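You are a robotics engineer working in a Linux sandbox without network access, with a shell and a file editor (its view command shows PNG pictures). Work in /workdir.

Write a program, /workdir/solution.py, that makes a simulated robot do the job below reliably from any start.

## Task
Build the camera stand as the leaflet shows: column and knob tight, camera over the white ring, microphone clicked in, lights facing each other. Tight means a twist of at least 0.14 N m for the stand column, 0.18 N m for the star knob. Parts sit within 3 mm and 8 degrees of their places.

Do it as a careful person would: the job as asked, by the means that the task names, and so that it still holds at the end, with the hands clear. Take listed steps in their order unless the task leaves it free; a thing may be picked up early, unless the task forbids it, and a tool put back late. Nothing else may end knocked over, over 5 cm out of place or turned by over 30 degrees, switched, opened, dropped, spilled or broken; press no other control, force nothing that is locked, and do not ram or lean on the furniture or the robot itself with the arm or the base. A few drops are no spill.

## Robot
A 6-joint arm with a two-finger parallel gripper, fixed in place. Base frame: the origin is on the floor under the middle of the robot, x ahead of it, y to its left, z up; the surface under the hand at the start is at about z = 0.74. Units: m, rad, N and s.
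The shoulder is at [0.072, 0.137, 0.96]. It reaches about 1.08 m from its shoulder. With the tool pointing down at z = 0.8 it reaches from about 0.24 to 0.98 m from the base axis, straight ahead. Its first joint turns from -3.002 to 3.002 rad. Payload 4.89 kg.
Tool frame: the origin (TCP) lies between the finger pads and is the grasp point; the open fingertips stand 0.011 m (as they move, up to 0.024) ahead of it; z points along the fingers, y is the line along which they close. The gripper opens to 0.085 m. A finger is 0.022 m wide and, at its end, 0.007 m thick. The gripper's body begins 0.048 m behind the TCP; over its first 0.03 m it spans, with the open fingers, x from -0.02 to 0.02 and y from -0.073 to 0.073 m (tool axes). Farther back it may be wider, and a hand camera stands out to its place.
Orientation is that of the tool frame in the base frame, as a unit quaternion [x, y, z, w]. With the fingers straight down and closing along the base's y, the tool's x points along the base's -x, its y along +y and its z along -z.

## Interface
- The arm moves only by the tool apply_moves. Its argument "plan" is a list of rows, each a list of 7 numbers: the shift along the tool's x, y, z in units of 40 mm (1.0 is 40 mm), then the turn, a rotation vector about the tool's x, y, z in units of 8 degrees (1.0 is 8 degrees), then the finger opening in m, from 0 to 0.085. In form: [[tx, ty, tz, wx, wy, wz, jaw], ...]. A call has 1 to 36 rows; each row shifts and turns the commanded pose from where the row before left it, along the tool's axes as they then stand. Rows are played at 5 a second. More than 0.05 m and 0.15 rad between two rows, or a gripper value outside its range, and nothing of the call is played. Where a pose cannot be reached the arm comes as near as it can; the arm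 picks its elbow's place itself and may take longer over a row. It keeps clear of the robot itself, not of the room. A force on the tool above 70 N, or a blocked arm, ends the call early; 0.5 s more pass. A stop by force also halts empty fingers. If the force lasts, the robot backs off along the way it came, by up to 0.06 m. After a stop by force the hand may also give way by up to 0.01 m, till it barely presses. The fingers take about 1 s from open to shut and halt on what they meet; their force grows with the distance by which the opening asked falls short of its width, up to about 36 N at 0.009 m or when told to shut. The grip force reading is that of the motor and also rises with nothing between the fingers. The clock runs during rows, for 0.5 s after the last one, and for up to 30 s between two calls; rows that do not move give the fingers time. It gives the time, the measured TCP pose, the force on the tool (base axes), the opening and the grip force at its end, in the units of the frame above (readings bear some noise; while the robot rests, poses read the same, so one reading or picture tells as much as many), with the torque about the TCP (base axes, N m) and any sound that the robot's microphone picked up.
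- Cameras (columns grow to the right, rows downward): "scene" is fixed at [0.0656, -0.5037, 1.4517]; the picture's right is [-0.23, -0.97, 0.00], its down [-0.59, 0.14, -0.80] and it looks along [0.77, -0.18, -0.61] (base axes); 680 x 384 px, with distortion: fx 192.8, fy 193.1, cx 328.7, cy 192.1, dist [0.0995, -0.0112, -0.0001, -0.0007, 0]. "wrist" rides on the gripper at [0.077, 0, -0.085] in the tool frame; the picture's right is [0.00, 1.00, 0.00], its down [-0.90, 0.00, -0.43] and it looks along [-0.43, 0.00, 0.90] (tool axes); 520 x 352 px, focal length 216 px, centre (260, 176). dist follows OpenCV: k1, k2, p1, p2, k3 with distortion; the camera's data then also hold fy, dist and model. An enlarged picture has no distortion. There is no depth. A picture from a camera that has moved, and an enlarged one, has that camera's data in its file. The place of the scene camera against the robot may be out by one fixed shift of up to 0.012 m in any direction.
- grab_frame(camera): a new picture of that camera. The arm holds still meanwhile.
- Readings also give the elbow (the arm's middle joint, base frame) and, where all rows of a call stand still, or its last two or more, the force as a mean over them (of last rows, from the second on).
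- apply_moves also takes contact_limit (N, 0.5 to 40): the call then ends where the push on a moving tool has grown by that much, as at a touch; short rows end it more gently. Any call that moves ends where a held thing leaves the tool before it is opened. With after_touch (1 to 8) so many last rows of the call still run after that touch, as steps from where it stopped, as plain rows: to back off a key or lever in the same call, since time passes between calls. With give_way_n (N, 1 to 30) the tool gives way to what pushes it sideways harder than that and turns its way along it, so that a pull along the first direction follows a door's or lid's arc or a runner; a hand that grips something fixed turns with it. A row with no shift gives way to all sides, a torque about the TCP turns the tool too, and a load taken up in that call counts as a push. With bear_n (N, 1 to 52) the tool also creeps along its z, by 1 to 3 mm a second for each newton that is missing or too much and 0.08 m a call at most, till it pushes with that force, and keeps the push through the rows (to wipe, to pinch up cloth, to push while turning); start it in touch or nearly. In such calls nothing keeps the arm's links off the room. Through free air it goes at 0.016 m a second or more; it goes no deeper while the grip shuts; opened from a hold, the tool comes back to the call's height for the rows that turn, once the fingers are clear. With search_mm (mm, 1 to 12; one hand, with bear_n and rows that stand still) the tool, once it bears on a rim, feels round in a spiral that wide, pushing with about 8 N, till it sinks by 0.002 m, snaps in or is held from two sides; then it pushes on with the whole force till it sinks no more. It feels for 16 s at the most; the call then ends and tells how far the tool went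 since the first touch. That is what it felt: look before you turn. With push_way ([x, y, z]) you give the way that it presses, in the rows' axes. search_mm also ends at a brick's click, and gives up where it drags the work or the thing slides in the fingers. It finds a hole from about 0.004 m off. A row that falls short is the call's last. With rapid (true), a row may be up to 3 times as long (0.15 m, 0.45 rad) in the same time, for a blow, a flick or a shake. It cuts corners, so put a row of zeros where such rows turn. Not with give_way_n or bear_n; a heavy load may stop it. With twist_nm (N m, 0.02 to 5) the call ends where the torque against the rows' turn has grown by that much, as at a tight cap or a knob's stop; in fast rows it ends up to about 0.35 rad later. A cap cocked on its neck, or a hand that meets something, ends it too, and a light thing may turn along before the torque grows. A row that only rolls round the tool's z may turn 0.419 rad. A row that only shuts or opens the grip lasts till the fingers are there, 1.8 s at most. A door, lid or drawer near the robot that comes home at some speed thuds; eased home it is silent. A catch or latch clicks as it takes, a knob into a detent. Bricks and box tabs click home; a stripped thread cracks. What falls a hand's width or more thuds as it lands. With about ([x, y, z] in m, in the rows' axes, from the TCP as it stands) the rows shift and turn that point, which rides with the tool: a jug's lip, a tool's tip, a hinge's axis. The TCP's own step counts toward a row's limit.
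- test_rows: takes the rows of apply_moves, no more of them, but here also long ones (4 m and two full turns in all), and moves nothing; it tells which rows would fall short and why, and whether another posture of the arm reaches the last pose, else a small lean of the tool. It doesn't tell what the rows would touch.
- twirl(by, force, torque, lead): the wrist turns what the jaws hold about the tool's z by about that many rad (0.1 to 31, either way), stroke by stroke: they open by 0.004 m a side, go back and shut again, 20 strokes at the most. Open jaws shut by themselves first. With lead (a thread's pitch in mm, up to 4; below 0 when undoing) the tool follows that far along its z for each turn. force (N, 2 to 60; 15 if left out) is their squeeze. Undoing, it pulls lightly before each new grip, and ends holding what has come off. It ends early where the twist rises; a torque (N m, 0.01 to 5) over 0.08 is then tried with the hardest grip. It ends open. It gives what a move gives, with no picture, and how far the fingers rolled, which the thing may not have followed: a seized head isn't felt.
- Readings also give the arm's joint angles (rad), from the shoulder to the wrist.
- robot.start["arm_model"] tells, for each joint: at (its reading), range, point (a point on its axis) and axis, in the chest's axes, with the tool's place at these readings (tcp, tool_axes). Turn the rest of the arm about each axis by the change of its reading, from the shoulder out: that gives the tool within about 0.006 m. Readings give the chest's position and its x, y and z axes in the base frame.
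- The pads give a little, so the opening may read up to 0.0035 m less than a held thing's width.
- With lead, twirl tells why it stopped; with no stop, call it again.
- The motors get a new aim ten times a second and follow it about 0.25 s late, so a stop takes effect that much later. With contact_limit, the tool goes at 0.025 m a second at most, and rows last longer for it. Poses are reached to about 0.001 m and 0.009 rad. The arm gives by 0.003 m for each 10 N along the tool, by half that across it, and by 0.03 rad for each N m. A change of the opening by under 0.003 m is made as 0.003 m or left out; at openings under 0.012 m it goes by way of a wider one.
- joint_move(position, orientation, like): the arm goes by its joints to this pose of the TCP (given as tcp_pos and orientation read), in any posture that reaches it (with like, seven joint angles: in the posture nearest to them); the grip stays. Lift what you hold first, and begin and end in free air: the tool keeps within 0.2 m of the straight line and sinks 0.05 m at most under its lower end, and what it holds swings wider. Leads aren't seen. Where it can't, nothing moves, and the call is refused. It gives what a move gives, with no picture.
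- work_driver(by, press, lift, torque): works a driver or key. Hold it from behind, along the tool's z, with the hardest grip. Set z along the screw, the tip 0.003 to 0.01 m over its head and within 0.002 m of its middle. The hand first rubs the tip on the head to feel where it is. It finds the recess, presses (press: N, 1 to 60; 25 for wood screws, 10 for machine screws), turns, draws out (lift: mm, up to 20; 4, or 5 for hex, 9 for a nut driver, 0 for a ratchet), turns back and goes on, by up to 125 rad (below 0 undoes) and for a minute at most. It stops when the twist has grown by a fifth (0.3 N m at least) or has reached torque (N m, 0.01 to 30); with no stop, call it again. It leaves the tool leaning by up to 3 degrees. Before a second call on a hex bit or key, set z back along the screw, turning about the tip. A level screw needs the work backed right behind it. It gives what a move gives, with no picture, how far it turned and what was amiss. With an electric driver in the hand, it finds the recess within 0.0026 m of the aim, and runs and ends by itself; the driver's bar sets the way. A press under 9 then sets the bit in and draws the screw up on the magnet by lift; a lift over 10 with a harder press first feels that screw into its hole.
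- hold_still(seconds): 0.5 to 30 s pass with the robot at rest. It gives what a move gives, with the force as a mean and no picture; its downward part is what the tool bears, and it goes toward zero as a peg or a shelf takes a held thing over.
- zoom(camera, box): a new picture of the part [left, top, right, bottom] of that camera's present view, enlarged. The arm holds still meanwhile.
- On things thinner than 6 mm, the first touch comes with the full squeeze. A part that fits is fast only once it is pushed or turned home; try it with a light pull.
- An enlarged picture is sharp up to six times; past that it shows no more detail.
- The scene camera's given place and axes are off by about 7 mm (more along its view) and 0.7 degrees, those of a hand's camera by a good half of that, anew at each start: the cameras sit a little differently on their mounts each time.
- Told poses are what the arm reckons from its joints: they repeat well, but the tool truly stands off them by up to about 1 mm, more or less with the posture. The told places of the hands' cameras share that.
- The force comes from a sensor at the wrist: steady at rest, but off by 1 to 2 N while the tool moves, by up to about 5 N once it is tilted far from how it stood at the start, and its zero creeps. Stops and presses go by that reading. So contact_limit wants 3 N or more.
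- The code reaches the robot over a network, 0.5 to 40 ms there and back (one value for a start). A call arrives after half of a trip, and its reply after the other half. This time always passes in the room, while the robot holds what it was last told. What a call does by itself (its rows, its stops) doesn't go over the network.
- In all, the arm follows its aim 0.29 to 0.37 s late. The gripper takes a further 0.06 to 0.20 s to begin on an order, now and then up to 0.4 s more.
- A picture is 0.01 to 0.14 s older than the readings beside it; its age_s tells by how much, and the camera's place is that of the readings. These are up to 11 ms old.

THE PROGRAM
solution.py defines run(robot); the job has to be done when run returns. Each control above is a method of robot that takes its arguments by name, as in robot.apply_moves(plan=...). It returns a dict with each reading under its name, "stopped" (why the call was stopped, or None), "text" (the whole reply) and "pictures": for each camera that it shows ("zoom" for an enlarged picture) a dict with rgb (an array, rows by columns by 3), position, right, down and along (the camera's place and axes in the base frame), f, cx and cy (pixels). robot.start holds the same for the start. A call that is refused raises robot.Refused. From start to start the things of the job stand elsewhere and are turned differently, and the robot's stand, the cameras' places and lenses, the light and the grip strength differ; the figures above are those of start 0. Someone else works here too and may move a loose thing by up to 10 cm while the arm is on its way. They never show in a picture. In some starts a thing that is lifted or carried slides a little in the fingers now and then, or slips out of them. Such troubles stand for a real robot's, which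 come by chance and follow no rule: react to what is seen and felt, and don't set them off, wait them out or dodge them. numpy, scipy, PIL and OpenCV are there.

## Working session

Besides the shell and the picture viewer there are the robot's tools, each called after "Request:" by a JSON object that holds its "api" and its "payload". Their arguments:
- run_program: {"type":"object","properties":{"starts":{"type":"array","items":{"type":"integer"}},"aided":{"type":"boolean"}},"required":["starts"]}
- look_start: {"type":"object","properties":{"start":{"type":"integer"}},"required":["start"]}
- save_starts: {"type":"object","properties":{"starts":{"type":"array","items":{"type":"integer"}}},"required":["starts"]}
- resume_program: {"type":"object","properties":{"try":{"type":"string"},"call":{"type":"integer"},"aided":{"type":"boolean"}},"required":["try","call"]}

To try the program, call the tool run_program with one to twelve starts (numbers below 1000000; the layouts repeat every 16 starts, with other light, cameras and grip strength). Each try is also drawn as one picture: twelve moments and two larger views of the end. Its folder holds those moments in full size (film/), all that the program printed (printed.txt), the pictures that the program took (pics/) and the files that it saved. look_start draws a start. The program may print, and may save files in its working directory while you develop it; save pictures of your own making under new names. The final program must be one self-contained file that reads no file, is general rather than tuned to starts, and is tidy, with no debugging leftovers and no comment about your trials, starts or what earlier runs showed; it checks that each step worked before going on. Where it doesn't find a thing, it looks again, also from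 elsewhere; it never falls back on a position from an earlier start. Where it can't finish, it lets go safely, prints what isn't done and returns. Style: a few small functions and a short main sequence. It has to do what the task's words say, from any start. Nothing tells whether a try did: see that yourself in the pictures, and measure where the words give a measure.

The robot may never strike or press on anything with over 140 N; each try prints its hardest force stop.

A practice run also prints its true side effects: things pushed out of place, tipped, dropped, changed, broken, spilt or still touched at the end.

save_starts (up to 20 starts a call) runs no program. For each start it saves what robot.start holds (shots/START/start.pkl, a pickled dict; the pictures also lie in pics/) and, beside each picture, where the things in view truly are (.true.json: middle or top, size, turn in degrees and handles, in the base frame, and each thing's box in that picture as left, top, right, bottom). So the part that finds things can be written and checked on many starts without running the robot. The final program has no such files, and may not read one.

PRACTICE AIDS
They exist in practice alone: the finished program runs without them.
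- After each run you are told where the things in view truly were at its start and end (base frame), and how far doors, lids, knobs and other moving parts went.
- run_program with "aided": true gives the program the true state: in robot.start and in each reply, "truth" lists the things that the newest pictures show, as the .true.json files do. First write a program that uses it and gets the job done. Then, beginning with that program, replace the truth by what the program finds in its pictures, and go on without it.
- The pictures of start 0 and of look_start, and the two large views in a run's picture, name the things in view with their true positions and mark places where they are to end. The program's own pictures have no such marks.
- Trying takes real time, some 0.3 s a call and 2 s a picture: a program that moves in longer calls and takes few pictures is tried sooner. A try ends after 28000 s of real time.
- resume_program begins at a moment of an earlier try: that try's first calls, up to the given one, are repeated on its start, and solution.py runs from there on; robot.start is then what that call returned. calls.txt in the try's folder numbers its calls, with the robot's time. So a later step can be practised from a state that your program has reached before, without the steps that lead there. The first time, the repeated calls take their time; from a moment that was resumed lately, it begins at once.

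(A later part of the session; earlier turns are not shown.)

Request:
{"api": "run_program", "payload": {"starts": [112,113,114,115,116,117,118,119,120,121,122,123], "aided": true}}

```text
start 112: the program did not end by itself; ended at 117 s after 56 calls; force stops 0; side effects: none; picture: runs/034_start112/film.png
truly, at the start (base frame, m): camera stand base middle [0.679, -0.032, 0.76], turned -89.0 degrees; stop collar middle [0.745, 0.22, 0.756], turned -70.0 degrees; camera arm middle [0.781, -0.473, 0.764], turned 127.0 degrees; brass washer middle [0.663, 0.364, 0.752], turned 53.0 degrees; counterweight middle [0.587, -0.415, 0.759], turned 12.0 degrees; cube camera middle [0.804, -0.336, 0.77], turned -7.0 degrees; lamp post middle [0.828, 0.34, 0.798], turned -90.0 degrees; film light middle [0.653, 0.266, 0.776], turned -117.0 degrees; lamp post middle [0.828, 0.28, 0.798], turned -90.0 degrees; film light middle [0.898, 0.185, 0.768], turned -42.0 degrees; stand column middle [0.711, 0.357, 0.763], turned -1.0 degrees; star knob middle [0.641, -0.337, 0.763], turned -18.0 degrees; microphone middle [0.795, -0.248, 0.759], turned 95.0 degrees; white parts board middle [0.713, 0.26, 0.754], turned -90.0 degrees
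truly, at the end (base frame, m): camera stand base middle [0.679, -0.032, 0.76], turned -89.0 degrees; stop collar middle [0.745, 0.22, 0.756], turned -70.0 degrees; camera arm middle [0.781, -0.473, 0.764], turned 127.0 degrees; counterweight middle [0.587, -0.415, 0.759], turned 12.0 degrees; cube camera middle [0.804, -0.336, 0.77], turned -7.0 degrees; film light middle [0.653, 0.266, 0.776], turned -117.0 degrees; film light middle [0.898, 0.185, 0.768], turned -42.0 degrees; stand column middle [0.711, 0.357, 0.763], turned -1.0 degrees; star knob middle [0.641, -0.337, 0.763], turned -18.0 degrees; microphone middle [0.795, -0.248, 0.759], turned 95.0 degrees; cream parts board middle [0.712, -0.332, 0.75], turned -91.0 degrees; camera stand leaflet middle [1.068, -0.183, 0.873], turned -80.0 degrees
truly, parts that move: door lever turns from 0 (shut) to 40 (open) degrees: -0 at the start, -0 to -0 on the way, -0 at the end

start 113: the program ran to its end; ended at 4106 s after 1307 calls; force stops 0; side effects: none; picture: runs/034_start113/film.png
truly, at the start (base frame, m): camera stand base middle [0.58, -0.139, 0.76], turned -83.0 degrees; stop collar middle [0.796, 0.074, 0.748], turned 54.0 degrees; camera arm middle [0.624, -0.599, 0.763], turned 10.0 degrees; brass washer middle [0.661, 0.113, 0.752], turned -32.0 degrees; counterweight middle [0.47, -0.434, 0.759], turned 113.0 degrees; cube camera middle [0.801, -0.353, 0.764], turned 69.0 degrees; lamp post middle [0.728, 0.24, 0.798], turned -90.0 degrees; film light middle [0.674, 0.245, 0.776], turned 159.0 degrees; lamp post middle [0.728, 0.18, 0.798], turned -90.0 degrees; film light middle [0.525, 0.269, 0.776], turned -121.0 degrees; stand column middle [0.574, 0.163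, 0.763], turned -3.0 degrees; star knob middle [0.526, -0.344, 0.763], turned -154.0 degrees; microphone middle [0.701, -0.388, 0.759], turned -177.0 degrees; cream parts board middle [0.613, -0.44, 0.75], turned -90.0 degrees; camera stand leaflet middle [0.927, -0.284, 0.873], turned -90.0 degrees
truly, at the end (base frame, m): camera stand base middle [0.58, -0.139, 0.76], turned -83.0 degrees; stop collar middle [0.65, -0.131, 0.903], turned 31.0 degrees; camera arm middle [0.623, -0.134, 0.928], turned -84.0 degrees; brass washer middle [0.65, -0.131, 0.933], turned -31.0 degrees; counterweight middle [0.72, -0.124, 0.936], turned 153.0 degrees; cube camera middle [0.801, -0.353, 0.764], turned 69.0 degrees; lamp post middle [0.639, 0.272, 0.798], turned -85.0 degrees; film light middle [0.585, 0.272, 0.776], turned 163.0 degrees; lamp post middle [0.644, 0.212, 0.798], turned -86.0 degrees; film light middle [0.436, 0.283, 0.776], turned -116.0 degrees; stand column middle [0.65, -0.131, 0.858], turned -10.0 degrees; star knob middle [0.65, -0.131, 0.953], turned -87.0 degrees; microphone middle [0.701, -0.388, 0.759], turned -177.0 degrees
truly, parts that move: door lever turns from 0 (shut) to 40 (open) degrees: -0 at the start, -0 to -0 on the way, -0 at the end
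Trouble: the stand column slipped out of the fingers.
Trouble: the stop collar slipped out of the fingers.
Trouble: the camera arm slipped out of the fingers.
Trouble: the camera arm slipped out of the fingers.
Trouble: the star knob slipped out of the fingers.
Trouble: the counterweight slipped out of the fingers.
Trouble: the counterweight is not where it was.
Trouble: the counterweight is not where it was.
Trouble: the counterweight is not where it was.
Trouble: the counterweight is not where it was.
Trouble: the counterweight is not where it was.
Trouble: the counterweight is not where it was.
Trouble: the counterweight is not where it was.
Trouble: the counterweight is not where it was.
Trouble: the counterweight is not where it was.
Trouble: the counterweight is not where it was.
Trouble: the counterweight is not where it was.

start 114: the program did not end by itself; ended at 118 s after 58 calls; force stops 0; side effects: none; picture: runs/034_start114/film.png
truly, at the start (base frame, m): camera stand base middle [0.622, -0.193, 0.76], turned -87.0 degrees; stop collar middle [0.589, 0.04, 0.756], turned 8.0 degrees; camera arm middle [0.665, -0.56, 0.765], turned -90.0 degrees; brass washer middle [0.688, 0.244, 0.751], turned 91.0 degrees; counterweight middle [0.632, -0.632, 0.756], turned 94.0 degrees; cube camera middle [0.703, -0.474, 0.77], turned 120.0 degrees; lamp post middle [0.778, 0.19, 0.798], turned -90.0 degrees; film light middle [0.676, 0.125, 0.776], turned 58.0 degrees; lamp post middle [0.778, 0.13, 0.798], turned -90.0 degrees; film light middle [0.71, 0.042, 0.776], turned 82.0 degrees; stand column middle [0.61, 0.097, 0.763], turned 117.0 degrees; star knob middle [0.563, -0.442, 0.763], turned 61.0 degrees; microphone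 middle [0.798, -0.507, 0.759], turned 33.0 degrees; white parts board middle [0.663, 0.11, 0.754], turned -90.0 degrees; blue napkin middle [0.698, 0.433, 0.759], its own corners [[0.8, 0.484, 0.741], [0.743, 0.392, 0.741], [0.738, 0.377, 0.749], [0.623, 0.533, 0.743]], 25% lying open
truly, at the end (base frame, m): camera stand base middle [0.622, -0.193, 0.76], turned -87.0 degrees; stop collar middle [0.589, 0.04, 0.756], turned 8.0 degrees; camera arm middle [0.665, -0.56, 0.765], turned -90.0 degrees; brass washer middle [0.688, 0.244, 0.751], turned 91.0 degrees; counterweight middle [0.632, -0.632, 0.756], turned 94.0 degrees; cube camera middle [0.703, -0.474, 0.77], turned 120.0 degrees; lamp post middle [0.778, 0.19, 0.798], turned -90.0 degrees; film light middle [0.676, 0.125, 0.776], turned 58.0 degrees; lamp post middle [0.778, 0.13, 0.798], turned -90.0 degrees; film light middle [0.71, 0.042, 0.776], turned 82.0 degrees; stand column middle [0.61, 0.097, 0.763], turned 117.0 degrees; star knob middle [0.563, -0.442, 0.763], turned 61.0 degrees; microphone middle [0.798, -0.507, 0.759], turned 33.0 degrees; cream parts board middle [0.663, -0.49, 0.75], turned -90.0 degrees; camera stand leaflet middle [0.978, -0.394, 0.873], turned -87.0 degrees

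start 115: the program ran to its end; ended at 5938 s after 1372 calls; force stops 0; side effects: none; picture: runs/034_start115/film.png
truly, at the start (base frame, m): camera stand base middle [0.576, -0.135, 0.76], turned -89.0 degrees; stop collar middle [0.67, 0.133, 0.756], turned 38.0 degrees; camera arm middle [0.616, -0.585, 0.762], turned 101.0 degrees; brass washer middle [0.788, 0.242, 0.749], turned -119.0 degrees; counterweight middle [0.553, -0.445, 0.759], turned -23.0 degrees; cube camera middle [0.726, -0.405, 0.77], turned 1.0 degrees; lamp post middle [0.728, 0.24, 0.798], turned -90.0 degrees; film light middle [0.674, 0.283, 0.776], turned -62.0 degrees; lamp post middle [0.728, 0.18, 0.798], turned -90.0 degrees; film light middle [0.523, 0.287, 0.776], turned 161.0 degrees; stand column middle [0.625, 0.215, 0.763], turned -28.0 degrees; star knob middle [0.537, -0.352, 0.763], turned -175.0 degrees; microphone middle [0.89, -0.358, 0.751], turned 178.0 degrees; white parts board middle [0.613, 0.16, 0.754], turned -90.0 degrees; blue napkin middle [0.648, 0.483, 0.759], its own corners [[0.75, 0.535, 0.741], [0.693, 0.442, 0.741], [0.688, 0.427, 0.749], [0.573, 0.583, 0.743]], 25% lying open
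truly, at the end (base frame, m): camera stand base middle [0.577, -0.135, 0.76], turned -89.0 degrees; stop collar middle [0.646, -0.134, 0.903], turned 39.0 degrees; camera arm middle [0.61, 0.081, 0.762], turned -134.0 degrees; brass washer middle [0.789, 0.242, 0.749], turned -118.0 degrees; counterweight middle [0.547, -0.44, 0.759], turned -19.0 degrees; cube camera middle [0.73, -0.405, 0.77], turned -29.0 degrees; lamp post middle [0.728, 0.24, 0.798], turned -90.0 degrees; film light middle [0.675, 0.283, 0.776], turned -60.0 degrees; lamp post middle [0.728, 0.18, 0.798], turned -90.0 degrees; film light middle [0.523, 0.287, 0.776], turned 161.0 degrees; stand column middle [0.647, -0.134, 0.858], turned -10.0 degrees; star knob middle [0.537, -0.352, 0.763], turned -175.0 degrees; microphone middle [0.89, -0.358, 0.751], turned 178.0 degrees
truly, parts that move: door lever turns from 0 (shut) to 40 (open) degrees: -0 at the start, -0 to -0 on the way, -0 at the end
Trouble: the camera arm slipped out of the fingers.
Trouble: the camera arm slipped out of the fingers.
Trouble: the camera arm could not be brought into the right grip.
Trouble: the camera arm could not be brought into the right grip.
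Trouble: the camera arm could not be brought into the right grip.
Trouble: the camera arm is not where it was.
Trouble: the camera arm could not be brought into the right grip.
Trouble: the camera arm is not where it was.
Trouble: the camera arm is not where it was.
Trouble: the camera arm is not where it was.
Trouble: the camera arm is not where it was.
Trouble: the camera arm is not where it was.

start 116: the program did not end by itself; ended at 115 s after 55 calls; force stops 0; side effects: none; picture: runs/034_start116/film.png
truly, at the start (base frame, m): camera stand base middle [0.658, -0.238, 0.76], turned 93.0 degrees; stop collar middle [0.763, 0.048, 0.756], turned 101.0 degrees; camera arm middle [0.78, -0.63, 0.765], turned 148.0 degrees; brass washer middle [0.631, 0.181, 0.752], turned 165.0 degrees; counterweight middle [0.621, -0.633, 0.759], turned 47.0 degrees; cube camera middle [0.748, -0.48, 0.77], turned -90.0 degrees; lamp post middle [0.828, 0.14, 0.798], turned -90.0 degrees; film light middle [0.846, 0.022, 0.776], turned -180.0 degrees; lamp post middle [0.828, 0.08, 0.798], turned -90.0 degrees; film light middle [0.92, 0.221, 0.754], turned 120.0 degrees; stand column middle [0.748, 0.186, 0.763], turned 11.0 degrees; star knob middle [0.603, -0.443, 0.763], turned -23.0 degrees; microphone middle [0.866, -0.477, 0.759], turned -90.0 degrees; white parts board middle [0.713, 0.06, 0.754], turned -90.0 degrees
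truly, at the end (base frame, m): camera stand base middle [0.658, -0.238, 0.76], turned 93.0 degrees; camera arm middle [0.78, -0.63, 0.765], turned 148.0 degrees; counterweight middle [0.621, -0.633, 0.759], turned 47.0 degrees; cube camera middle [0.748, -0.48, 0.77], turned -90.0 degrees; lamp post middle [0.828, 0.14, 0.798], turned -90.0 degrees; film light middle [0.92, 0.221, 0.754], turned 120.0 degrees; stand column middle [0.748, 0.186, 0.763], turned 11.0 degrees; star knob middle [0.603, -0.443, 0.763], turned -23.0 degrees; microphone middle [0.866, -0.477, 0.759], turned -90.0 degrees; cream parts board middle [0.713, -0.54, 0.75], turned -90.0 degrees; camera stand leaflet middle [1.12, -0.368, 0.873], turned -97.0 degrees
truly, parts that move: door lever turns from 0 (shut) to 40 (open) degrees: -0 at the start, -0 to -0 on the way, -0 at the end

start 117: the program ran to its end; ended at 4768 s after 1527 calls; force stops 0; side effects: none; picture: runs/034_start117/film.png
truly, at the start (base frame, m): camera stand base middle [0.655, -0.043, 0.76], turned -87.0 degrees; stop collar middle [0.719, 0.235, 0.756], turned -123.0 degrees; camera arm middle [0.665, -0.41, 0.765], turned -90.0 degrees; brass washer middle [0.665, 0.249, 0.752], turned -30.0 degrees; counterweight middle [0.623, -0.3, 0.759], turned 95.0 degrees; cube camera middle [0.7, -0.315, 0.77], turned -78.0 degrees; lamp post middle [0.793, 0.358, 0.798], turned -97.0 degrees; film light middle [0.818, 0.205, 0.776], turned -65.0 degrees; lamp post middle [0.785, 0.299, 0.798], turned -97.0 degrees; film light middle [0.721, 0.379, 0.776], turned 30.0 degrees; stand column middle [0.613, 0.274, 0.763], turned 133.0 degrees; star knob middle [0.554, -0.261, 0.763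], turned 26.0 degrees; microphone middle [0.897, -0.205, 0.751], turned 35.0 degrees; door lever middle [0.439, 0.772, 1.021], turned to -0.0 degrees (shut 0.0, open 40.0); door middle [0.15, 0.772, 0.999], turned to 0.0 degrees (shut 0.0, open 100.0)
truly, at the end (base frame, m): camera stand base middle [0.655, -0.043, 0.76], turned -87.0 degrees; stop collar middle [0.725, -0.04, 0.903], turned -113.0 degrees; camera arm middle [0.698, -0.042, 0.928], turned -87.0 degrees; brass washer middle [0.725, -0.04, 0.933], turned 0.0 degrees; counterweight middle [0.795, -0.036, 0.936], turned -151.0 degrees; cube camera middle [0.611, -0.048, 0.929], turned 4.0 degrees; lamp post middle [0.604, 0.069, 0.809], turned -177.0 degrees; film light middle [0.605, 0.068, 0.871], turned 3.0 degrees; lamp post middle [0.617, -0.161, 0.809], turned 3.0 degrees; film light middle [0.617, -0.16, 0.871], turned -177.0 degrees; stand column middle [0.725, -0.04, 0.857], turned -144.0 degrees; star knob middle [0.725, -0.04, 0.953], turned -150.0 degrees; microphone middle [0.665, -0.044, 0.958], turned 41.0 degrees
truly, parts that move: door lever turns from 0 (shut) to 40 (open) degrees: -0 at the start, -0 to -0 on the way, -0 at the end; door turns from 0 (shut) to 100 (open) degrees: 0 at the start, 0 to 0 on the way, 0 at the end
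Trouble: the stand column slipped out of the fingers.
Trouble: the stop collar slipped out of the fingers.
Trouble: the camera arm slipped out of the fingers.
Trouble: the brass washer slipped out of the fingers.
Trouble: the star knob slipped out of the fingers.
Trouble: the counterweight slipped out of the fingers.
Trouble: the cube camera slipped out of the fingers.
Trouble: the microphone slipped out of the fingers.
Trouble: the lamp post slipped out of the fingers.
Trouble: the lamp post slipped out of the fingers.
Trouble: the film light slipped out of the fingers.
Trouble: the film light slipped out of the fingers.

start 118: the program ran to its end; ended at 4157 s after 1267 calls; force stops 0; side effects: none; picture: runs/034_start118/film.png
truly, at the start (base frame, m): camera stand base middle [0.638, -0.145, 0.76], turned 168.0 degrees; stop collar middle [0.756, 0.138, 0.756], turned -91.0 degrees; camera arm middle [0.675, -0.576, 0.765], turned 85.0 degrees; brass washer middle [0.728, 0.296, 0.75], turned 52.0 degrees; counterweight middle [0.54, -0.388, 0.759], turned 110.0 degrees; cube camera middle [0.717, -0.443, 0.77], turned 19.0 degrees; lamp post middle [0.778, 0.24, 0.798], turned -90.0 degrees; film light middle [0.81, 0.308, 0.768], turned -89.0 degrees; lamp post middle [0.778, 0.18, 0.798], turned -90.0 degrees; film light middle [0.585, 0.097, 0.776], turned -60.0 degrees; stand column middle [0.64, 0.284, 0.763], turned -128.0 degrees; star knob middle [0.513, -0.492, 0.763], turned -173.0 degrees; microphone middle [0.774, -0.468, 0.759], turned -104.0 degrees; white parts board middle [0.663, 0.16, 0.754], turned -90.0 degrees
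truly, at the end (base frame, m): camera stand base middle [0.638, -0.145, 0.76], turned 168.0 degrees; stop collar middle [0.623, -0.214, 0.903], turned -11.0 degrees; camera arm middle [0.616, -0.103, 0.773], turned 44.0 degrees; brass washer middle [0.728, 0.296, 0.75], turned 52.0 degrees; counterweight middle [0.54, -0.388, 0.759], turned 110.0 degrees; cube camera middle [0.717, -0.443, 0.77], turned 19.0 degrees; lamp post middle [0.778, 0.24, 0.798], turned -90.0 degrees; film light middle [0.81, 0.308, 0.768], turned -89.0 degrees; lamp post middle [0.778, 0.18, 0.798], turned -90.0 degrees; film light middle [0.585, 0.097, 0.776], turned -60.0 degrees; stand column middle [0.623, -0.213, 0.857], turned -35.0 degrees; star knob middle [0.513, -0.492, 0.763], turned -173.0 degrees; microphone middle [0.774, -0.468, 0.759], turned -104.0 degrees
Trouble: the stand column slipped out of the fingers.
Trouble: the stop collar slipped out of the fingers.
Trouble: the camera arm slipped out of the fingers.
Trouble: the camera arm slipped out of the fingers.
Trouble: the camera arm is not where it was.
Trouble: the camera arm is not where it was.
Trouble: the camera arm is not where it was.
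Trouble: the camera arm is not where it was.
Trouble: the camera arm is not where it was.
Trouble: the camera arm is not where it was.
Trouble: the camera arm is not where it was.
Trouble: the camera arm is not where it was.
Trouble: the camera arm is not where it was.
Trouble: the camera arm is not where it was.

start 119: the program ran to its end; ended at 1411 s after 534 calls; force stops 0; side effects: rig column on the floor; picture: runs/034_start119/film.png
truly, at the start (base frame, m): camera stand base middle [0.538, -0.186, 0.76], turned 95.0 degrees; stop collar middle [0.66, 0.04, 0.756], turned 136.0 degrees; camera arm middle [0.609, -0.595, 0.765], turned -156.0 degrees; brass washer middle [0.792, 0.15, 0.748], turned 48.0 degrees; counterweight middle [0.441, -0.464, 0.751], turned 167.0 degrees; cube camera middle [0.756, -0.456, 0.77], turned -27.0 degrees; lamp post middle [0.728, 0.19, 0.798], turned -90.0 degrees; film light middle [0.669, 0.165, 0.776], turned -141.0 degrees; lamp post middle [0.728, 0.13, 0.798], turned -90.0 degrees; film light middle [0.553, 0.2, 0.776], turned 171.0 degrees; stand column middle [0.768, 0.044, 0.763], turned 26.0 degrees; star knob middle [0.501, -0.399, 0.763], turned -55.0 degrees; microphone middle [0.781, -0.399, 0.759], turned -11.0 degrees; door lever middle [0.389, 0.622, 1.021], turned to -0.0 degrees (shut 0.0, open 40.0); blue napkin middle [0.648, 0.433, 0.759], its own corners [[0.75, 0.484, 0.741], [0.693, 0.392, 0.741], [0.688, 0.377, 0.749], [0.573, 0.533, 0.743]], 25% lying open; door middle [0.1, 0.622, 0.999], turned to 0.0 degrees (shut 0.0, open 100.0)
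truly, at the end (base frame, m): camera stand base middle [0.538, -0.186, 0.76], turned 95.0 degrees; stop collar middle [0.66, 0.04, 0.756], turned 136.0 degrees; camera arm middle [0.609, -0.595, 0.765], turned -156.0 degrees; brass washer middle [0.792, 0.15, 0.748], turned 48.0 degrees; counterweight middle [0.441, -0.464, 0.751], turned 167.0 degrees; cube camera middle [0.756, -0.456, 0.77], turned -27.0 degrees; lamp post middle [0.728, 0.19, 0.798], turned -90.0 degrees; film light middle [0.669, 0.165, 0.776], turned -141.0 degrees; lamp post middle [0.728, 0.13, 0.798], turned -90.0 degrees; film light middle [0.553, 0.2, 0.776], turned 171.0 degrees; stand column middle [0.277, -0.088, 0.037], turned -93.0 degrees; star knob middle [0.501, -0.399, 0.763], turned -55.0 degrees; microphone middle [0.781, -0.399, 0.759], turned -11.0 degrees
truly, parts that move: door lever turns from 0 (shut) to 40 (open) degrees: -0 at the start, -0 to -0 on the way, -0 at the end; door turns from 0 (shut) to 100 (open) degrees: 0 at the start, 0 to 0 on the way, 0 at the end
Trouble: the stand column slipped out of the fingers.
Trouble: the stand column is nowhere to be seen.
Trouble: the stand column is nowhere to be seen.
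Trouble: the stand column is nowhere to be seen.
Trouble: the stand column is nowhere to be seen.
Trouble: the stand column is nowhere to be seen.
Trouble: the stand column is nowhere to be seen.
Trouble: the stand column is nowhere to be seen.
Trouble: the stand column is nowhere to be seen.
Trouble: the stand column is nowhere to be seen.
Trouble: the stand column is nowhere to be seen.
Trouble: the stand column is nowhere to be seen.

start 120: the program ran to its end; ended at 3190 s after 1064 calls; force stops 11, the hardest at 89 N; side effects: none; picture: runs/034_start120/film.png
truly, at the start (base frame, m): camera stand base middle [0.674, -0.252, 0.76], turned 12.0 degrees; stop collar middle [0.652, -0.017, 0.756], turned 88.0 degrees; camera arm middle [0.709, -0.687, 0.764], turned 55.0 degrees; brass washer middle [0.883, -0.018, 0.75], turned 137.0 degrees; counterweight middle [0.638, -0.441, 0.759], turned -95.0 degrees; cube camera middle [0.79, -0.492, 0.77], turned 166.0 degrees; lamp post middle [0.828, 0.14, 0.798], turned -90.0 degrees; film light middle [0.857, 0.207, 0.768], turned -170.0 degrees; lamp post middle [0.828, 0.08, 0.798], turned -90.0 degrees; film light middle [0.75, 0.174, 0.776], turned 48.0 degrees; stand column middle [0.679, 0.14, 0.763], turned 82.0 degrees; star knob middle [0.707, -0.537, 0.763], turned 174.0 degrees; microphone middle [0.842, -0.542, 0.759], turned -23.0 degrees; white parts board middle [0.713, 0.06, 0.754], turned -90.0 degrees
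truly, at the end (base frame, m): camera stand base middle [0.674, -0.252, 0.76], turned 12.0 degrees; stop collar middle [0.659, -0.184, 0.903], turned 165.0 degrees; camera arm middle [0.665, -0.211, 0.927], turned 12.0 degrees; brass washer middle [0.728, -0.192, 0.763], turned 153.0 degrees; counterweight middle [0.638, -0.441, 0.759], turned -95.0 degrees; cube camera middle [0.79, -0.492, 0.77], turned 166.0 degrees; lamp post middle [0.828, 0.14, 0.798], turned -90.0 degrees; film light middle [0.857, 0.207, 0.768], turned -170.0 degrees; lamp post middle [0.828, 0.08, 0.798], turned -90.0 degrees; film light middle [0.75, 0.174, 0.776], turned 48.0 degrees; stand column middle [0.659, -0.184, 0.857], turned -163.0 degrees; star knob middle [0.707, -0.537, 0.763], turned 174.0 degrees; microphone middle [0.84, -0.548, 0.759], turned -110.0 degrees
truly, parts that move: door lever turns from 0 (shut) to 40 (open) degrees: -0 at the start, -0 to -0 on the way, -0 at the end
Trouble: the stand column slipped out of the fingers.
Trouble: the stop collar slipped out of the fingers.
Trouble: the camera arm slipped out of the fingers.
Trouble: the brass washer slipped out of the fingers.
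Trouble: the arm was stopped on its way: stopped in row 2: the force on the tool passed its limit at 86 N (the readings are from after the stop); the commanded pose is now the measured one.
Trouble: the arm was stopped on its way: stopped in row 3: the force on the tool passed its limit at 84 N (the readings are from after the stop); the commanded pose is now the measured one.
Trouble: the arm was stopped on its way: stopped in row 2: the force on the tool passed its limit at 86 N (the readings are from after the stop); the commanded pose is now the measured one.
Trouble: the arm was stopped on its way: stopped in row 3: the force on the tool passed its limit at 81 N (the readings are from after the stop); the commanded pose is now the measured one.
Trouble: the arm was stopped on its way: stopped in row 3: the force on the tool passed its limit at 82 N (the readings are from after the stop); the commanded pose is now the measured one.
Trouble: the arm was stopped on its way: stopped in row 2: the force on the tool passed its limit at 89 N (the readings are from after the stop); the commanded pose is now the measured one.
Trouble: the arm was stopped on its way: stopped in row 3: the force on the tool passed its limit at 84 N (the readings are from after the stop); the commanded pose is now the measured one.
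Trouble: the arm was stopped on its way: stopped in row 3: the force on the tool passed its limit at 84 N (the readings are from after the stop); the commanded pose is now the measured one.
Trouble: the arm was stopped on its way: stopped in row 3: the force on the tool passed its limit at 84 N (the readings are from after the stop); the commanded pose is now the measured one.
Trouble: the arm was stopped on its way: stopped in row 2: the force on the tool passed its limit at 87 N (the readings are from after the stop); the commanded pose is now the measured one.
Trouble: the arm was stopped on its way: stopped in row 3: the force on the tool passed its limit at 78 N (the readings are from after the stop); the commanded pose is now the measured one.

start 121: the program ran to its end; ended at 4041 s after 1682 calls; force stops 0; side effects: rig boom was dropped, not set down; rig lamp0 was dropped, not set down; rig weight was dropped, not set down; picture: runs/034_start121/film.png
truly, at the start (base frame, m): camera stand base middle [0.559, -0.197, 0.76], turned -173.0 degrees; stop collar middle [0.475, 0.217, 0.756], turned -10.0 degrees; camera arm middle [0.581, -0.631, 0.764], turned 174.0 degrees; brass washer middle [0.722, 0.204, 0.752], turned -1.0 degrees; counterweight middle [0.481, -0.585, 0.759], turned 139.0 degrees; cube camera middle [0.741, -0.445, 0.762], turned -134.0 degrees; lamp post middle [0.681, 0.192, 0.798], turned -92.0 degrees; film light middle [0.614, 0.137, 0.776], turned -6.0 degrees; lamp post middle [0.679, 0.132, 0.798], turned -92.0 degrees; film light middle [0.528, 0.32, 0.754], turned 172.0 degrees; stand column middle [0.704, 0.094, 0.763], turned 100.0 degrees; star knob middle [0.561, -0.407, 0.763], turned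 21.0 degrees; microphone middle [0.69, -0.506, 0.759], turned 17.0 degrees; white parts board middle [0.563, 0.116, 0.754], turned -92.0 degrees; blue napkin middle [0.598, 0.433, 0.758], its own corners [[0.7, 0.484, 0.741], [0.643, 0.392, 0.741], [0.638, 0.376, 0.749], [0.523, 0.533, 0.743]], 25% lying open
truly, at the end (base frame, m): camera stand base middle [0.559, -0.197, 0.76], turned -173.0 degrees; stop collar middle [0.567, -0.267, 0.903], turned 47.0 degrees; camera arm middle [0.565, -0.239, 0.928], turned -174.0 degrees; brass washer middle [0.568, -0.267, 0.933], turned 113.0 degrees; counterweight middle [0.575, -0.336, 0.936], turned -17.0 degrees; cube camera middle [0.556, -0.152, 0.929], turned -84.0 degrees; lamp post middle [0.44, -0.166, 0.809], turned -83.0 degrees; film light middle [0.441, -0.166, 0.871], turned 97.0 degrees; lamp post middle [0.669, -0.139, 0.809], turned 97.0 degrees; film light middle [0.668, -0.138, 0.871], turned -83.0 degrees; stand column middle [0.568, -0.266, 0.857], turned 40.0 degrees; star knob middle [0.568, -0.266, 0.953], turned -174.0 degrees; microphone middle [0.561, -0.207, 0.958], turned 104.0 degrees
truly, parts that move: door lever turns from 0 (shut) to 40 (open) degrees: -0 at the start, -0 to -0 on the way, -0 at the end
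Trouble: the stand column slipped out of the fingers.
Trouble: the stand column can't be gripped where it lies.
Trouble: the stand column can't be gripped where it lies.
Trouble: the stop collar slipped out of the fingers.
Trouble: the camera arm slipped out of the fingers.
Trouble: the camera arm slipped out of the fingers.
Trouble: the brass washer slipped out of the fingers.
Trouble: the star knob slipped out of the fingers.
Trouble: the counterweight slipped out of the fingers.
Trouble: the lamp post slipped out of the fingers.
Trouble: the lamp post slipped out of the fingers.
Trouble: the film light slipped out of the fingers.
Trouble: the fingers met something on the way to the film light.
Trouble: the fingers met something on the way to the film light.
Trouble: the film light slipped out of the fingers.

start 122: the program ran to its end; ended at 3647 s after 1110 calls; force stops 0; side effects: none; picture: runs/034_start122/film.png
truly, at the start (base frame, m): camera stand base middle [0.75, -0.139, 0.76], turned -93.0 degrees; stop collar middle [0.943, 0.181, 0.752], turned -139.0 degrees; camera arm middle [0.818, -0.575, 0.764], turned 89.0 degrees; brass washer middle [0.731, 0.116, 0.752], turned -118.0 degrees; counterweight middle [0.752, -0.435, 0.759], turned 111.0 degrees; cube camera middle [0.895, -0.439, 0.77], turned -10.0 degrees; lamp post middle [0.878, 0.24, 0.798], turned -90.0 degrees; film light middle [0.782, 0.27, 0.776], turned 28.0 degrees; lamp post middle [0.878, 0.18, 0.798], turned -90.0 degrees; film light middle [0.925, 0.277, 0.776], turned 112.0 degrees; stand column middle [0.665, 0.178, 0.763], turned 70.0 degrees; star knob middle [0.644, -0.386, 0.763], turned 140.0 degrees; microphone middle [0.817, -0.369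, 0.759], turned 7.0 degrees; cream parts board middle [0.763, -0.44, 0.75], turned -90.0 degrees
truly, at the end (base frame, m): camera stand base middle [0.749, -0.14, 0.76], turned -93.0 degrees; stop collar middle [0.82, -0.144, 0.903], turned -136.0 degrees; camera arm middle [0.792, -0.142, 0.928], turned -93.0 degrees; brass washer middle [0.82, -0.144, 0.933], turned -72.0 degrees; counterweight middle [0.889, -0.148, 0.936], turned 138.0 degrees; cube camera middle [0.704, -0.137, 0.929], turned -3.0 degrees; lamp post middle [0.711, -0.023, 0.809], turned -93.0 degrees; film light middle [0.697, -0.251, 0.871], turned 177.0 degrees; lamp post middle [0.698, -0.252, 0.809], turned -93.0 degrees; film light middle [0.71, -0.023, 0.871], turned -3.0 degrees; stand column middle [0.819, -0.144, 0.857], turned -166.0 degrees; star knob middle [0.819, -0.144, 0.953], turned -98.0 degrees; microphone middle [0.76, -0.14, 0.958], turned 149.0 degrees
Trouble: the stop collar slipped out of the fingers.
Trouble: the camera arm slipped out of the fingers.
Trouble: the camera arm slipped out of the fingers.
Trouble: the camera arm slipped out of the fingers.
Trouble: the brass washer slipped out of the fingers.
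Trouble: the star knob slipped out of the fingers.
Trouble: the microphone slipped out of the fingers.

start 123: the program ran to its end; ended at 2371 s after 953 calls; force stops 0; side effects: none; picture: runs/034_start123/film.png
truly, at the start (base frame, m): camera stand base middle [0.695, -0.189, 0.76], turned -95.0 degrees; stop collar middle [0.694, 0.054, 0.756], turned -77.0 degrees; camera arm middle [0.737, -0.646, 0.763], turned 119.0 degrees; brass washer middle [0.688, 0.257, 0.744], turned -66.0 degrees; counterweight middle [0.677, -0.455, 0.759], turned 116.0 degrees; cube camera middle [0.807, -0.484, 0.77], turned 178.0 degrees; lamp post middle [0.828, 0.19, 0.798], turned -90.0 degrees; film light middle [0.864, 0.306, 0.767], turned 159.0 degrees; lamp post middle [0.828, 0.13, 0.798], turned -90.0 degrees; film light middle [0.655, 0.119, 0.776], turned -76.0 degrees; stand column middle [0.776, 0.191, 0.763], turned 70.0 degrees; star knob middle [0.709, -0.529, 0.763], turned 115.0 degrees; microphone middle [0.871, -0.493, 0.759], turned 146.0 degrees; white parts board middle [0.713, 0.11, 0.754], turned -90.0 degrees
truly, at the end (base frame, m): camera stand base middle [0.695, -0.189, 0.76], turned -95.0 degrees; stop collar middle [0.764, -0.195, 0.903], turned -73.0 degrees; camera arm middle [0.737, -0.193, 0.927], turned -94.0 degrees; brass washer middle [0.764, -0.195, 0.934], turned -162.0 degrees; counterweight middle [0.677, -0.455, 0.759], turned 116.0 degrees; cube camera middle [0.807, -0.484, 0.77], turned 178.0 degrees; lamp post middle [0.828, 0.19, 0.798], turned -90.0 degrees; film light middle [0.864, 0.306, 0.767], turned 159.0 degrees; lamp post middle [0.828, 0.13, 0.798], turned -90.0 degrees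; film light middle [0.655, 0.119, 0.776], turned -76.0 degrees; stand column middle [0.765, -0.195, 0.858], turned -122.0 degrees; star knob middle [1.214, 0.578, 0.761], turned 135.0 degrees; microphone middle [0.867, -0.498, 0.759], turned -125.0 degrees
truly, parts that move: door lever turns from 0 (shut) to 40 (open) degrees: -0 at the start, -0 to -0 on the way, -0 at the end
Trouble: the camera arm slipped out of the fingers.
Trouble: the camera arm slipped out of the fingers.
Trouble: the star knob slipped out of the fingers.
Trouble: the star knob can't be gripped where it lies.
Trouble: the star knob is nowhere to be seen.
Trouble: the star knob is nowhere to be seen.
Trouble: the star knob is nowhere to be seen.
Trouble: the star knob is not where it was.
Trouble: the star knob is nowhere to be seen.
Trouble: the star knob is nowhere to be seen.
Trouble: the star knob is nowhere to be seen.
Trouble: the star knob is nowhere to be seen.
Trouble: the star knob can't be gripped where it lies.
Trouble: the star knob is nowhere to be seen.
```

```bash
cd /workdir; ls; wc -l src/*.py; ls runs | tail -20
```

```text
dev
final_v1.py
pics
runs
shots
solution.py
src
src_v1
src_v2
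src_v3
start0
   82 src/a_geom.py
  103 src/b_shape.py
  102 src/c_parts.py
  194 src/d_view.py
  226 src/e_find.py
  140 src/f_arm.py
  149 src/g_plan.py
  258 src/h_work.py
  293 src/i_job.py
 1547 total
031_start106
031_start107
031_start108
031_start109
031_start110
031_start111
032_start107
033_start108
034_start112
034_start113
034_start114
034_start115
034_start116
034_start117
034_start118
034_start119
034_start120
034_start121
034_start122
034_start123
```

```bash
cd /workdir; cat src/a_geom.py src/b_shape.py src/c_parts.py
```

```text
"""Builds the camera stand of the leaflet from the parts that lie on the table.

Every thing is a model made of boxes and discs. The models are fitted to the edges in the wrist camera's pictures,
and grasps and paths are checked against them. Poses are 4 x 4 matrices; the models' sizes are given in mm.
"""
from collections import namedtuple
from contextlib import suppress
from functools import cache
from itertools import islice, product

import cv2
import numpy as np
from scipy.ndimage import map_coordinates
from scipy.spatial.transform import Rotation

MM = 0.001
DEG = np.pi / 180
X, Y, Z = np.eye(3)
TABLE = 0.74


class Trouble(Exception):
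    """A step did not work out."""


class Lost(Trouble):
    """A thing is not where it was thought to be."""


# ---------------------------------------------------------------- geometry

def shift(offset):
    pose = np.eye(4)
    pose[:3, 3] = offset
    return pose


def turn(vector):
    pose = np.eye(4)
    pose[:3, :3] = Rotation.from_rotvec(vector).as_matrix()
    return pose


def turn_about(point, vector):
    return shift(point) @ turn(vector) @ shift(-np.asarray(point))


def inverse(pose):
    return np.linalg.inv(pose)


def carry(pose, points):
    return points @ np.swapaxes(pose[..., :3, :3], -1, -2) + (pose[:3, 3] if pose.ndim == 2 else pose[..., None, :3, 3])


def unit(vectors):
    return vectors / (np.linalg.norm(vectors, axis=-1, keepdims=True) + 1e-12)


def length(vectors):
    return np.linalg.norm(vectors, axis=-1)


def rotation_between(a, b):
    """The rotation vector, in the axes of pose a, that turns a into b."""
    return Rotation.from_matrix(a[:3, :3].T @ b[:3, :3]).as_rotvec()


def swing(a, b):
    """The shortest rotation vector that turns direction a into direction b."""
    across = np.cross(a, b)
    return unit(across) * np.arctan2(length(across), np.dot(a, b))


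def ramp(values, low, high):
    return np.clip((values - low) / (high - low), 0, 1)


def grid(*axes):
    return np.stack(np.meshgrid(*axes, indexing="ij"), -1).reshape(-1, len(axes))


# ---------------------------------------------------------------- models

PLAIN, BLACK, RED, ORANGE, BRASS, WHITE, DARK, HIDDEN = range(8)
Solid = namedtuple("Solid", "round centre half paint fillet mark")


def box(wide, deep, low, high, paint, at=(0, 0), fillet=0.0, round=False, mark=0):
    return Solid(round, np.array([*at, (low + high) / 2]) * MM, np.array([wide, deep, high - low]) * MM / 2,
                 paint, fillet * MM, mark)


def disc(across, low, high, paint, at=(0, 0), fillet=0.0):
    return box(across, across, low, high, paint, at, fillet, round=True)


def mark(across, height, paint, at=(0, 0), facing=1, round=True):
    """An outline on a level face: the mouth of a hole or a printed line."""
    return box(across, across, height, height, paint, at, round=round, mark=facing)


def spread(half, spacing):
    count = max(2, int(2 * half / spacing))
    return ((np.arange(count) + 0.5) / count * 2 - 1) * half


def edges_of(solid, spacing):
    """Yields (point, tangent, normal of one face, normal of the other, radius) along a solid's edges."""
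    half = solid.half - solid.fillet
    if solid.round:
        count = max(12, int(2 * np.pi * half[0] / spacing))
        for angle, side in product(np.arange(count) * 2 * np.pi / count, [solid.mark] if solid.mark else [1, -1]):
            out = np.array([np.cos(angle), np.sin(angle), 0])
            yield out * half[0] + side * half[2] * Z, np.cross(side * Z, out), side * Z, out, solid.fillet
        for height, side in product([] if solid.mark else spread(half[2], spacing), [1, -1]):
            yield height * Z, side * Z, 0 * Z, 0 * Z, solid.half[0]
        return
    for (i, j), a, b in product([(2, 0), (2, 1), (0, 1)], [1, -1], [1, -1]):
        if not solid.mark or (i == 2 and a == solid.mark):
            one, other = a * np.eye(3)[i], b * np.eye(3)[j]
            tangent = np.cross(one, other)
            for step in spread(half[3 - i - j], spacing) if half[3 - i - j] > 1.5 * MM else []:
                yield (one + other) * half + step * tangent, tangent, one, other, solid.fillet


class Shape:
    """A union of upright boxes and discs."""

    def __init__(self, *solids, spacing=2.5):
        self.solids = solids = sorted(solids, key=lambda s: abs(s.mark))
        bodies = [s for s in solids if not s.mark]
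        self.round, self.centres, self.halves, self.paints = (np.array([s[k] for s in bodies]) for k in range(4))
        self.low, self.high = (self.centres - self.halves).min(0), (self.centres + self.halves).max(0)
        self.middle, self.radius = (self.low + self.high) / 2, length(self.high - self.low) / 2
        rows = [(s.centre + p, t, a, b * (not s.mark) + a * abs(s.mark), r, s.paint, k)
                for k, s in enumerate(solids) if s.paint != HIDDEN for p, t, a, b, r in edges_of(s, spacing * MM)]
        self.edges = [np.array(column) for column in zip(*rows)]
        self.skin = np.array([s.centre + p + r * unit(a + b) for s in bodies for p, _, a, b, r in edges_of(s, spacing * MM)])

    def distance(self, points):
        """Signed distance of points from the surface."""
        best = np.full(points.shape[:-1], np.inf)
        for is_round, centre, half in zip(self.round, self.centres, self.halves):
            x, y, z = np.moveaxis(np.abs(points - centre), -1, 0)
            x, y = (np.hypot(x, y) - half[0], -1.0) if is_round else (x - half[0], y - half[1])
            z = z - half[2]
            outside = np.sqrt(np.maximum(x, 0) ** 2 + np.maximum(y, 0) ** 2 + np.maximum(z, 0) ** 2)
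            best = np.minimum(best, outside + np.minimum(np.maximum(np.maximum(x, y), z), 0))
        return best

    def pierce(self, starts, ways):
        """Where lines enter and leave each solid; a line that misses leaves before it enters."""
        start = starts[:, None] - self.centres
        way = np.where(np.abs(ways) < 1e-9, 1e-9, ways)[:, None]
        one, other = (-self.halves - start) / way, (self.halves - start) / way
        enter, leave = np.minimum(one, other).max(-1), np.maximum(one, other).min(-1)
        a, b = (way[..., :2] ** 2).sum(-1), (start * way)[..., :2].sum(-1)
        square = b * b - a * ((start[..., :2] ** 2).sum(-1) - self.halves[:, 0] ** 2)
        root = np.sign(square) * np.sqrt(np.abs(square))
        return (np.where(self.round, np.maximum(enter, (-b - root) / a), enter),
                np.where(self.round, np.minimum(leave, (-b + root) / a), leave))

    def hides(self, points, eye, beyond=0.0):
        enter, leave = self.pierce(points, unit(eye - points))
        return ((leave > enter) & (leave > beyond) & (enter < length(eye - points)[:, None])).any(1)

    def outline(self, eye):
        """The edges that show from the eye: points, tangents, outward normals, paints and groups (by solid and direction)."""
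        points, tangents, one, other, radii, paints, owners = self.edges
        sight = unit(eye - points)
        a, b = (one * sight).sum(1), (other * sight).sum(1)
        side, printed = ~one.any(1), (one == other).all(1) & one.any(1)
        crease = (a > 0.1) & (b > 0.1) & (printed | ((radii == 0) & (paints == PLAIN)))
        normals = unit(np.cross(tangents, sight)) * np.where((a < 0) & (b > 0), -1, 1)[:, None]
        points = points + normals * radii[:, None]
        enter, leave = self.pierce(points + 0.4 * MM * (normals * ~crease[:, None] + (one + other) * crease[:, None]), sight)
        hit = (leave > enter) & (owners[:, None] != np.arange(len(self.round)))
        alike = hit & (self.paints == paints[:, None]) & (paints != PLAIN)[:, None]
        shows = ((a * b < 0) | side | crease) & ~(hit & (leave > 1.2 * MM)).any(1) & ~alike.any(1)
        shows &= np.abs((tangents * sight).sum(1)) < 0.93
        groups = 3 * owners + np.abs(tangents).argmax(1)
        return points[shows], tangents[shows], normals[shows], paints[shows], groups[shows]


def frame(outer, inner, low, high, paint, at):
    """Four walls round a square opening."""
    wall, middle = (outer - inner) / 2, (outer + inner) / 4
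    return [solid for s in (middle, -middle) for solid in (box(outer, wall, low, high, paint, (at[0], at[1] + s)),
                                                           box(wall, outer, low, high, paint, (at[0] + s, at[1])))]


def tipped(up, towards, *angles):
    return [up * np.cos(angle * DEG) + towards * np.sin(angle * DEG) for angle in angles]


def ring(across, height, bore, paint, fillet=0.0):
    return Shape(disc(across, 0, height, paint, fillet=fillet), mark(bore, height, PLAIN), mark(bore, 0, PLAIN, facing=-1))


class Kind:
    """A kind of thing, in its own frame.

    rests: the sides that may be up, the usual one first. spins: how many turns about z look the same.
    holds: places for the fingers. slants: the ways that may be up where it lies with one end on something.
    brinks: the ways up in which it is let go, so that it topples towards its usual side.
    """

    def __init__(self, name, shape, rests=(Z,), spins=1, holds=(), slants=(), brinks=()):
        self.name, self.shape, self.rests, self.spins = name, shape, rests, spins
        self.holds, self.slants, self.brinks = holds, slants, brinks
        self.turns = np.array([turn(k * 2 * np.pi / spins * Z) for k in range(spins)])


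# A place for the fingers on a part. One that isn't firm only serves to fetch the part.
Hold = namedtuple("Hold", "height width yaw along leans firm roll", defaults=[0, 0, range(-165, 181, 15), True, 0])
ROUND = 24
STUD, WHITE_RING, SOCKETS = (0, 70), (0, -45), [(115, -45), (-115, -45)]
PIN, JACK, CRADLE = (0, 70), (0, -60), (0, -115)
POST_HOLDERS, MIC_HOLDER = [(-80, 115), (-20, 115)], (-75, 110)

BASE = Kind("base", Shape(
    box(280, 220, 0, 18.3, HIDDEN), box(280, 220, 18, 18, DARK, mark=1),
    disc(44, 18, 25, PLAIN, STUD), disc(10, 25, 37, PLAIN, STUD),
    mark(101.5, 18.6, WHITE, WHITE_RING), mark(93.5, 18.6, DARK, WHITE_RING),
    *[box(26, 26, 18, 41, BLACK, at) for at in SOCKETS], spacing=2))
POST_BOARD = Kind("white board", Shape(
    box(260, 330, 0, 8, PLAIN), *[box(28, 28, 8, 28, PLAIN, at) for at in POST_HOLDERS],
    disc(9, 8, 19, PLAIN, (70, 100)), spacing=3))
MIC_BOARD = Kind("cream board", Shape(
    box(260, 330, 0, 8, PLAIN), disc(24, 8, 20, PLAIN, MIC_HOLDER), mark(6.5, 20, DARK, MIC_HOLDER), spacing=3))
LEAFLET = Kind("leaflet", Shape(
    box(420, 3, 0, 297, WHITE), box(420, 60, 30, 297, HIDDEN, (0, 30)), spacing=4),
    [unit(np.array([0, -0.45, 0.89]))])
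COLUMN = Kind("stand column", Shape(
    disc(28, 0, 90, PLAIN), disc(30, 90, 130, BLACK), disc(12, 130, 170, PLAIN), disc(8, 170, 185, PLAIN)),
    [X, Z], ROUND, [Hold(68, 28), Hold(122, 30, leans=[0])], tipped(X, Z, 7, -7, 13, -13, 20, -20))
COLLAR = Kind("stop collar", ring(34, 16, 13, RED, 0.5), [Z, X], ROUND, [Hold(8, 34)])
WASHER = Kind("brass washer", ring(28, 9, 13, BRASS, 0.5), [Z, X], ROUND, [Hold(5, 28)])
WEIGHT = Kind("counterweight", ring(34, 22, 10, PLAIN), [Z, X], ROUND, [Hold(12, 34)])
ARM = Kind("camera arm", Shape(
    disc(34, 0, 18, BLACK), box(22, 178, 0, 14, BLACK, (0, -3), 0.5), disc(8, 14, 34, PLAIN, PIN),
    disc(16, 14, 24, PLAIN, JACK), mark(7, 24, DARK, JACK),
    *frame(52, 45, 0, 18, BLACK, CRADLE), *frame(52, 28, 0, 4, BLACK, CRADLE)),
    [Z, -Z, X, -X], 1,
    [Hold(7, 22, 90, -33), Hold(7, 22, 270, -33),
     *[Hold(20, 16, yaw, JACK[1], range(-45, 46, 15), False) for yaw in range(0, 360, 45)],
     *[Hold(7, 14, 90, along, firm=False, roll=roll) for along in (-34, 38) for roll in (90, -90)],
     *[Hold(7, width, yaw, along, firm=False) for along, width in ((38, 22), (CRADLE[1], 52)) for yaw in (90, 270)]],
    tipped(Z, Y, 8, -8, 17, -17), tipped(Z, X, 52, -52, 128, -128))
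KNOB = Kind("star knob", Shape(
    disc(21, 0, 13, BLACK), disc(37.5, 13, 30, BLACK, fillet=2.5),
    *[disc(16.5, 13, 30, BLACK, 12.7 * turn(k * 60 * DEG * Z)[:2, 0], 2.5) for k in range(6)]),
    [Z, -Z, Y, unit(np.array([0, 0.76, 0.65]))], 6, [Hold(21, 42), Hold(21, 42, 30)])
CUBE = Kind("cube camera", Shape(
    disc(24, 0, 8, BLACK), box(42, 42, 8, 43.7, ORANGE, fillet=3), box(34, 34, 43.7, 44, BLACK)),
    [Z, -Z, X, unit(np.array([0.64, 0, 0.77]))], 4, [Hold(30, 42)])
MIC = Kind("microphone", Shape(
    disc(6, 0, 9, BRASS), disc(16, 9, 33, BLACK), disc(22, 32, 50, BLACK, fillet=3), disc(22, 40, 64, BLACK, fillet=6.5)),
    [X], ROUND, [Hold(45, 22), *[Hold(32, 64, 0, side, [90], False, 90) for side in (-5, 0, 5)]], tipped(X, Z, 17, -17))
POST = Kind("lamp post", Shape(box(14, 14, 0, 100, PLAIN)), [Z, X], 4, [Hold(85, 14)], tipped(X, Z, 10, 20))
LIGHT = Kind("film light", Shape(
    box(26, 26, 0, 17, BLACK), box(54, 26, 16, 56, BLACK, fillet=2.5), box(48, 1.5, 19.5, 52.5, WHITE, (0, -13.7), fillet=0.7)),
    [Z, -Z, Y, -Y, X, -X], 1, [Hold(40, width, yaw) for yaw, width in ((0, 28), (90, 54), (180, 28), (270, 54))])

ROOM = Kind("table and walls", Shape(
    box(3000, 3000, -100, 0, HIDDEN), box(200, 3000, 0, 900, HIDDEN, (620, 0)),
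    *[box(1500, 200, 0, 900, HIDDEN, (0, side * 800)) for side in (1, -1)], spacing=300))

CAMERA_MOUNT = shift([0.0767, 0, -0.0843]) @ turn(-25.5 * DEG * Y) @ turn(90 * DEG * Z)


def fingertip(jaw):
    """How far the fingertips stand ahead of the TCP at this opening."""
    return np.sqrt(0.0575 ** 2 - (jaw / 2 - 0.0055) ** 2) - 0.033


def hand_shape(jaw, margin=1.0):
    """The fingers, their links and the palm, in the tool frame."""
    tip, gap = fingertip(jaw) / MM, jaw / MM / 2
    solids = [box(76, 76, -140, -48, HIDDEN, round=True)]
    for side in (1, -1):
        solids += [box(22 + 2 * margin, 8 + 2 * margin, tip - 38, tip + margin, HIDDEN, (0, side * (gap + 4))),
                   box(40, 32, tip - 75, tip - 36, HIDDEN, (0, side * (gap + 15)))]
    return Shape(*solids)
```

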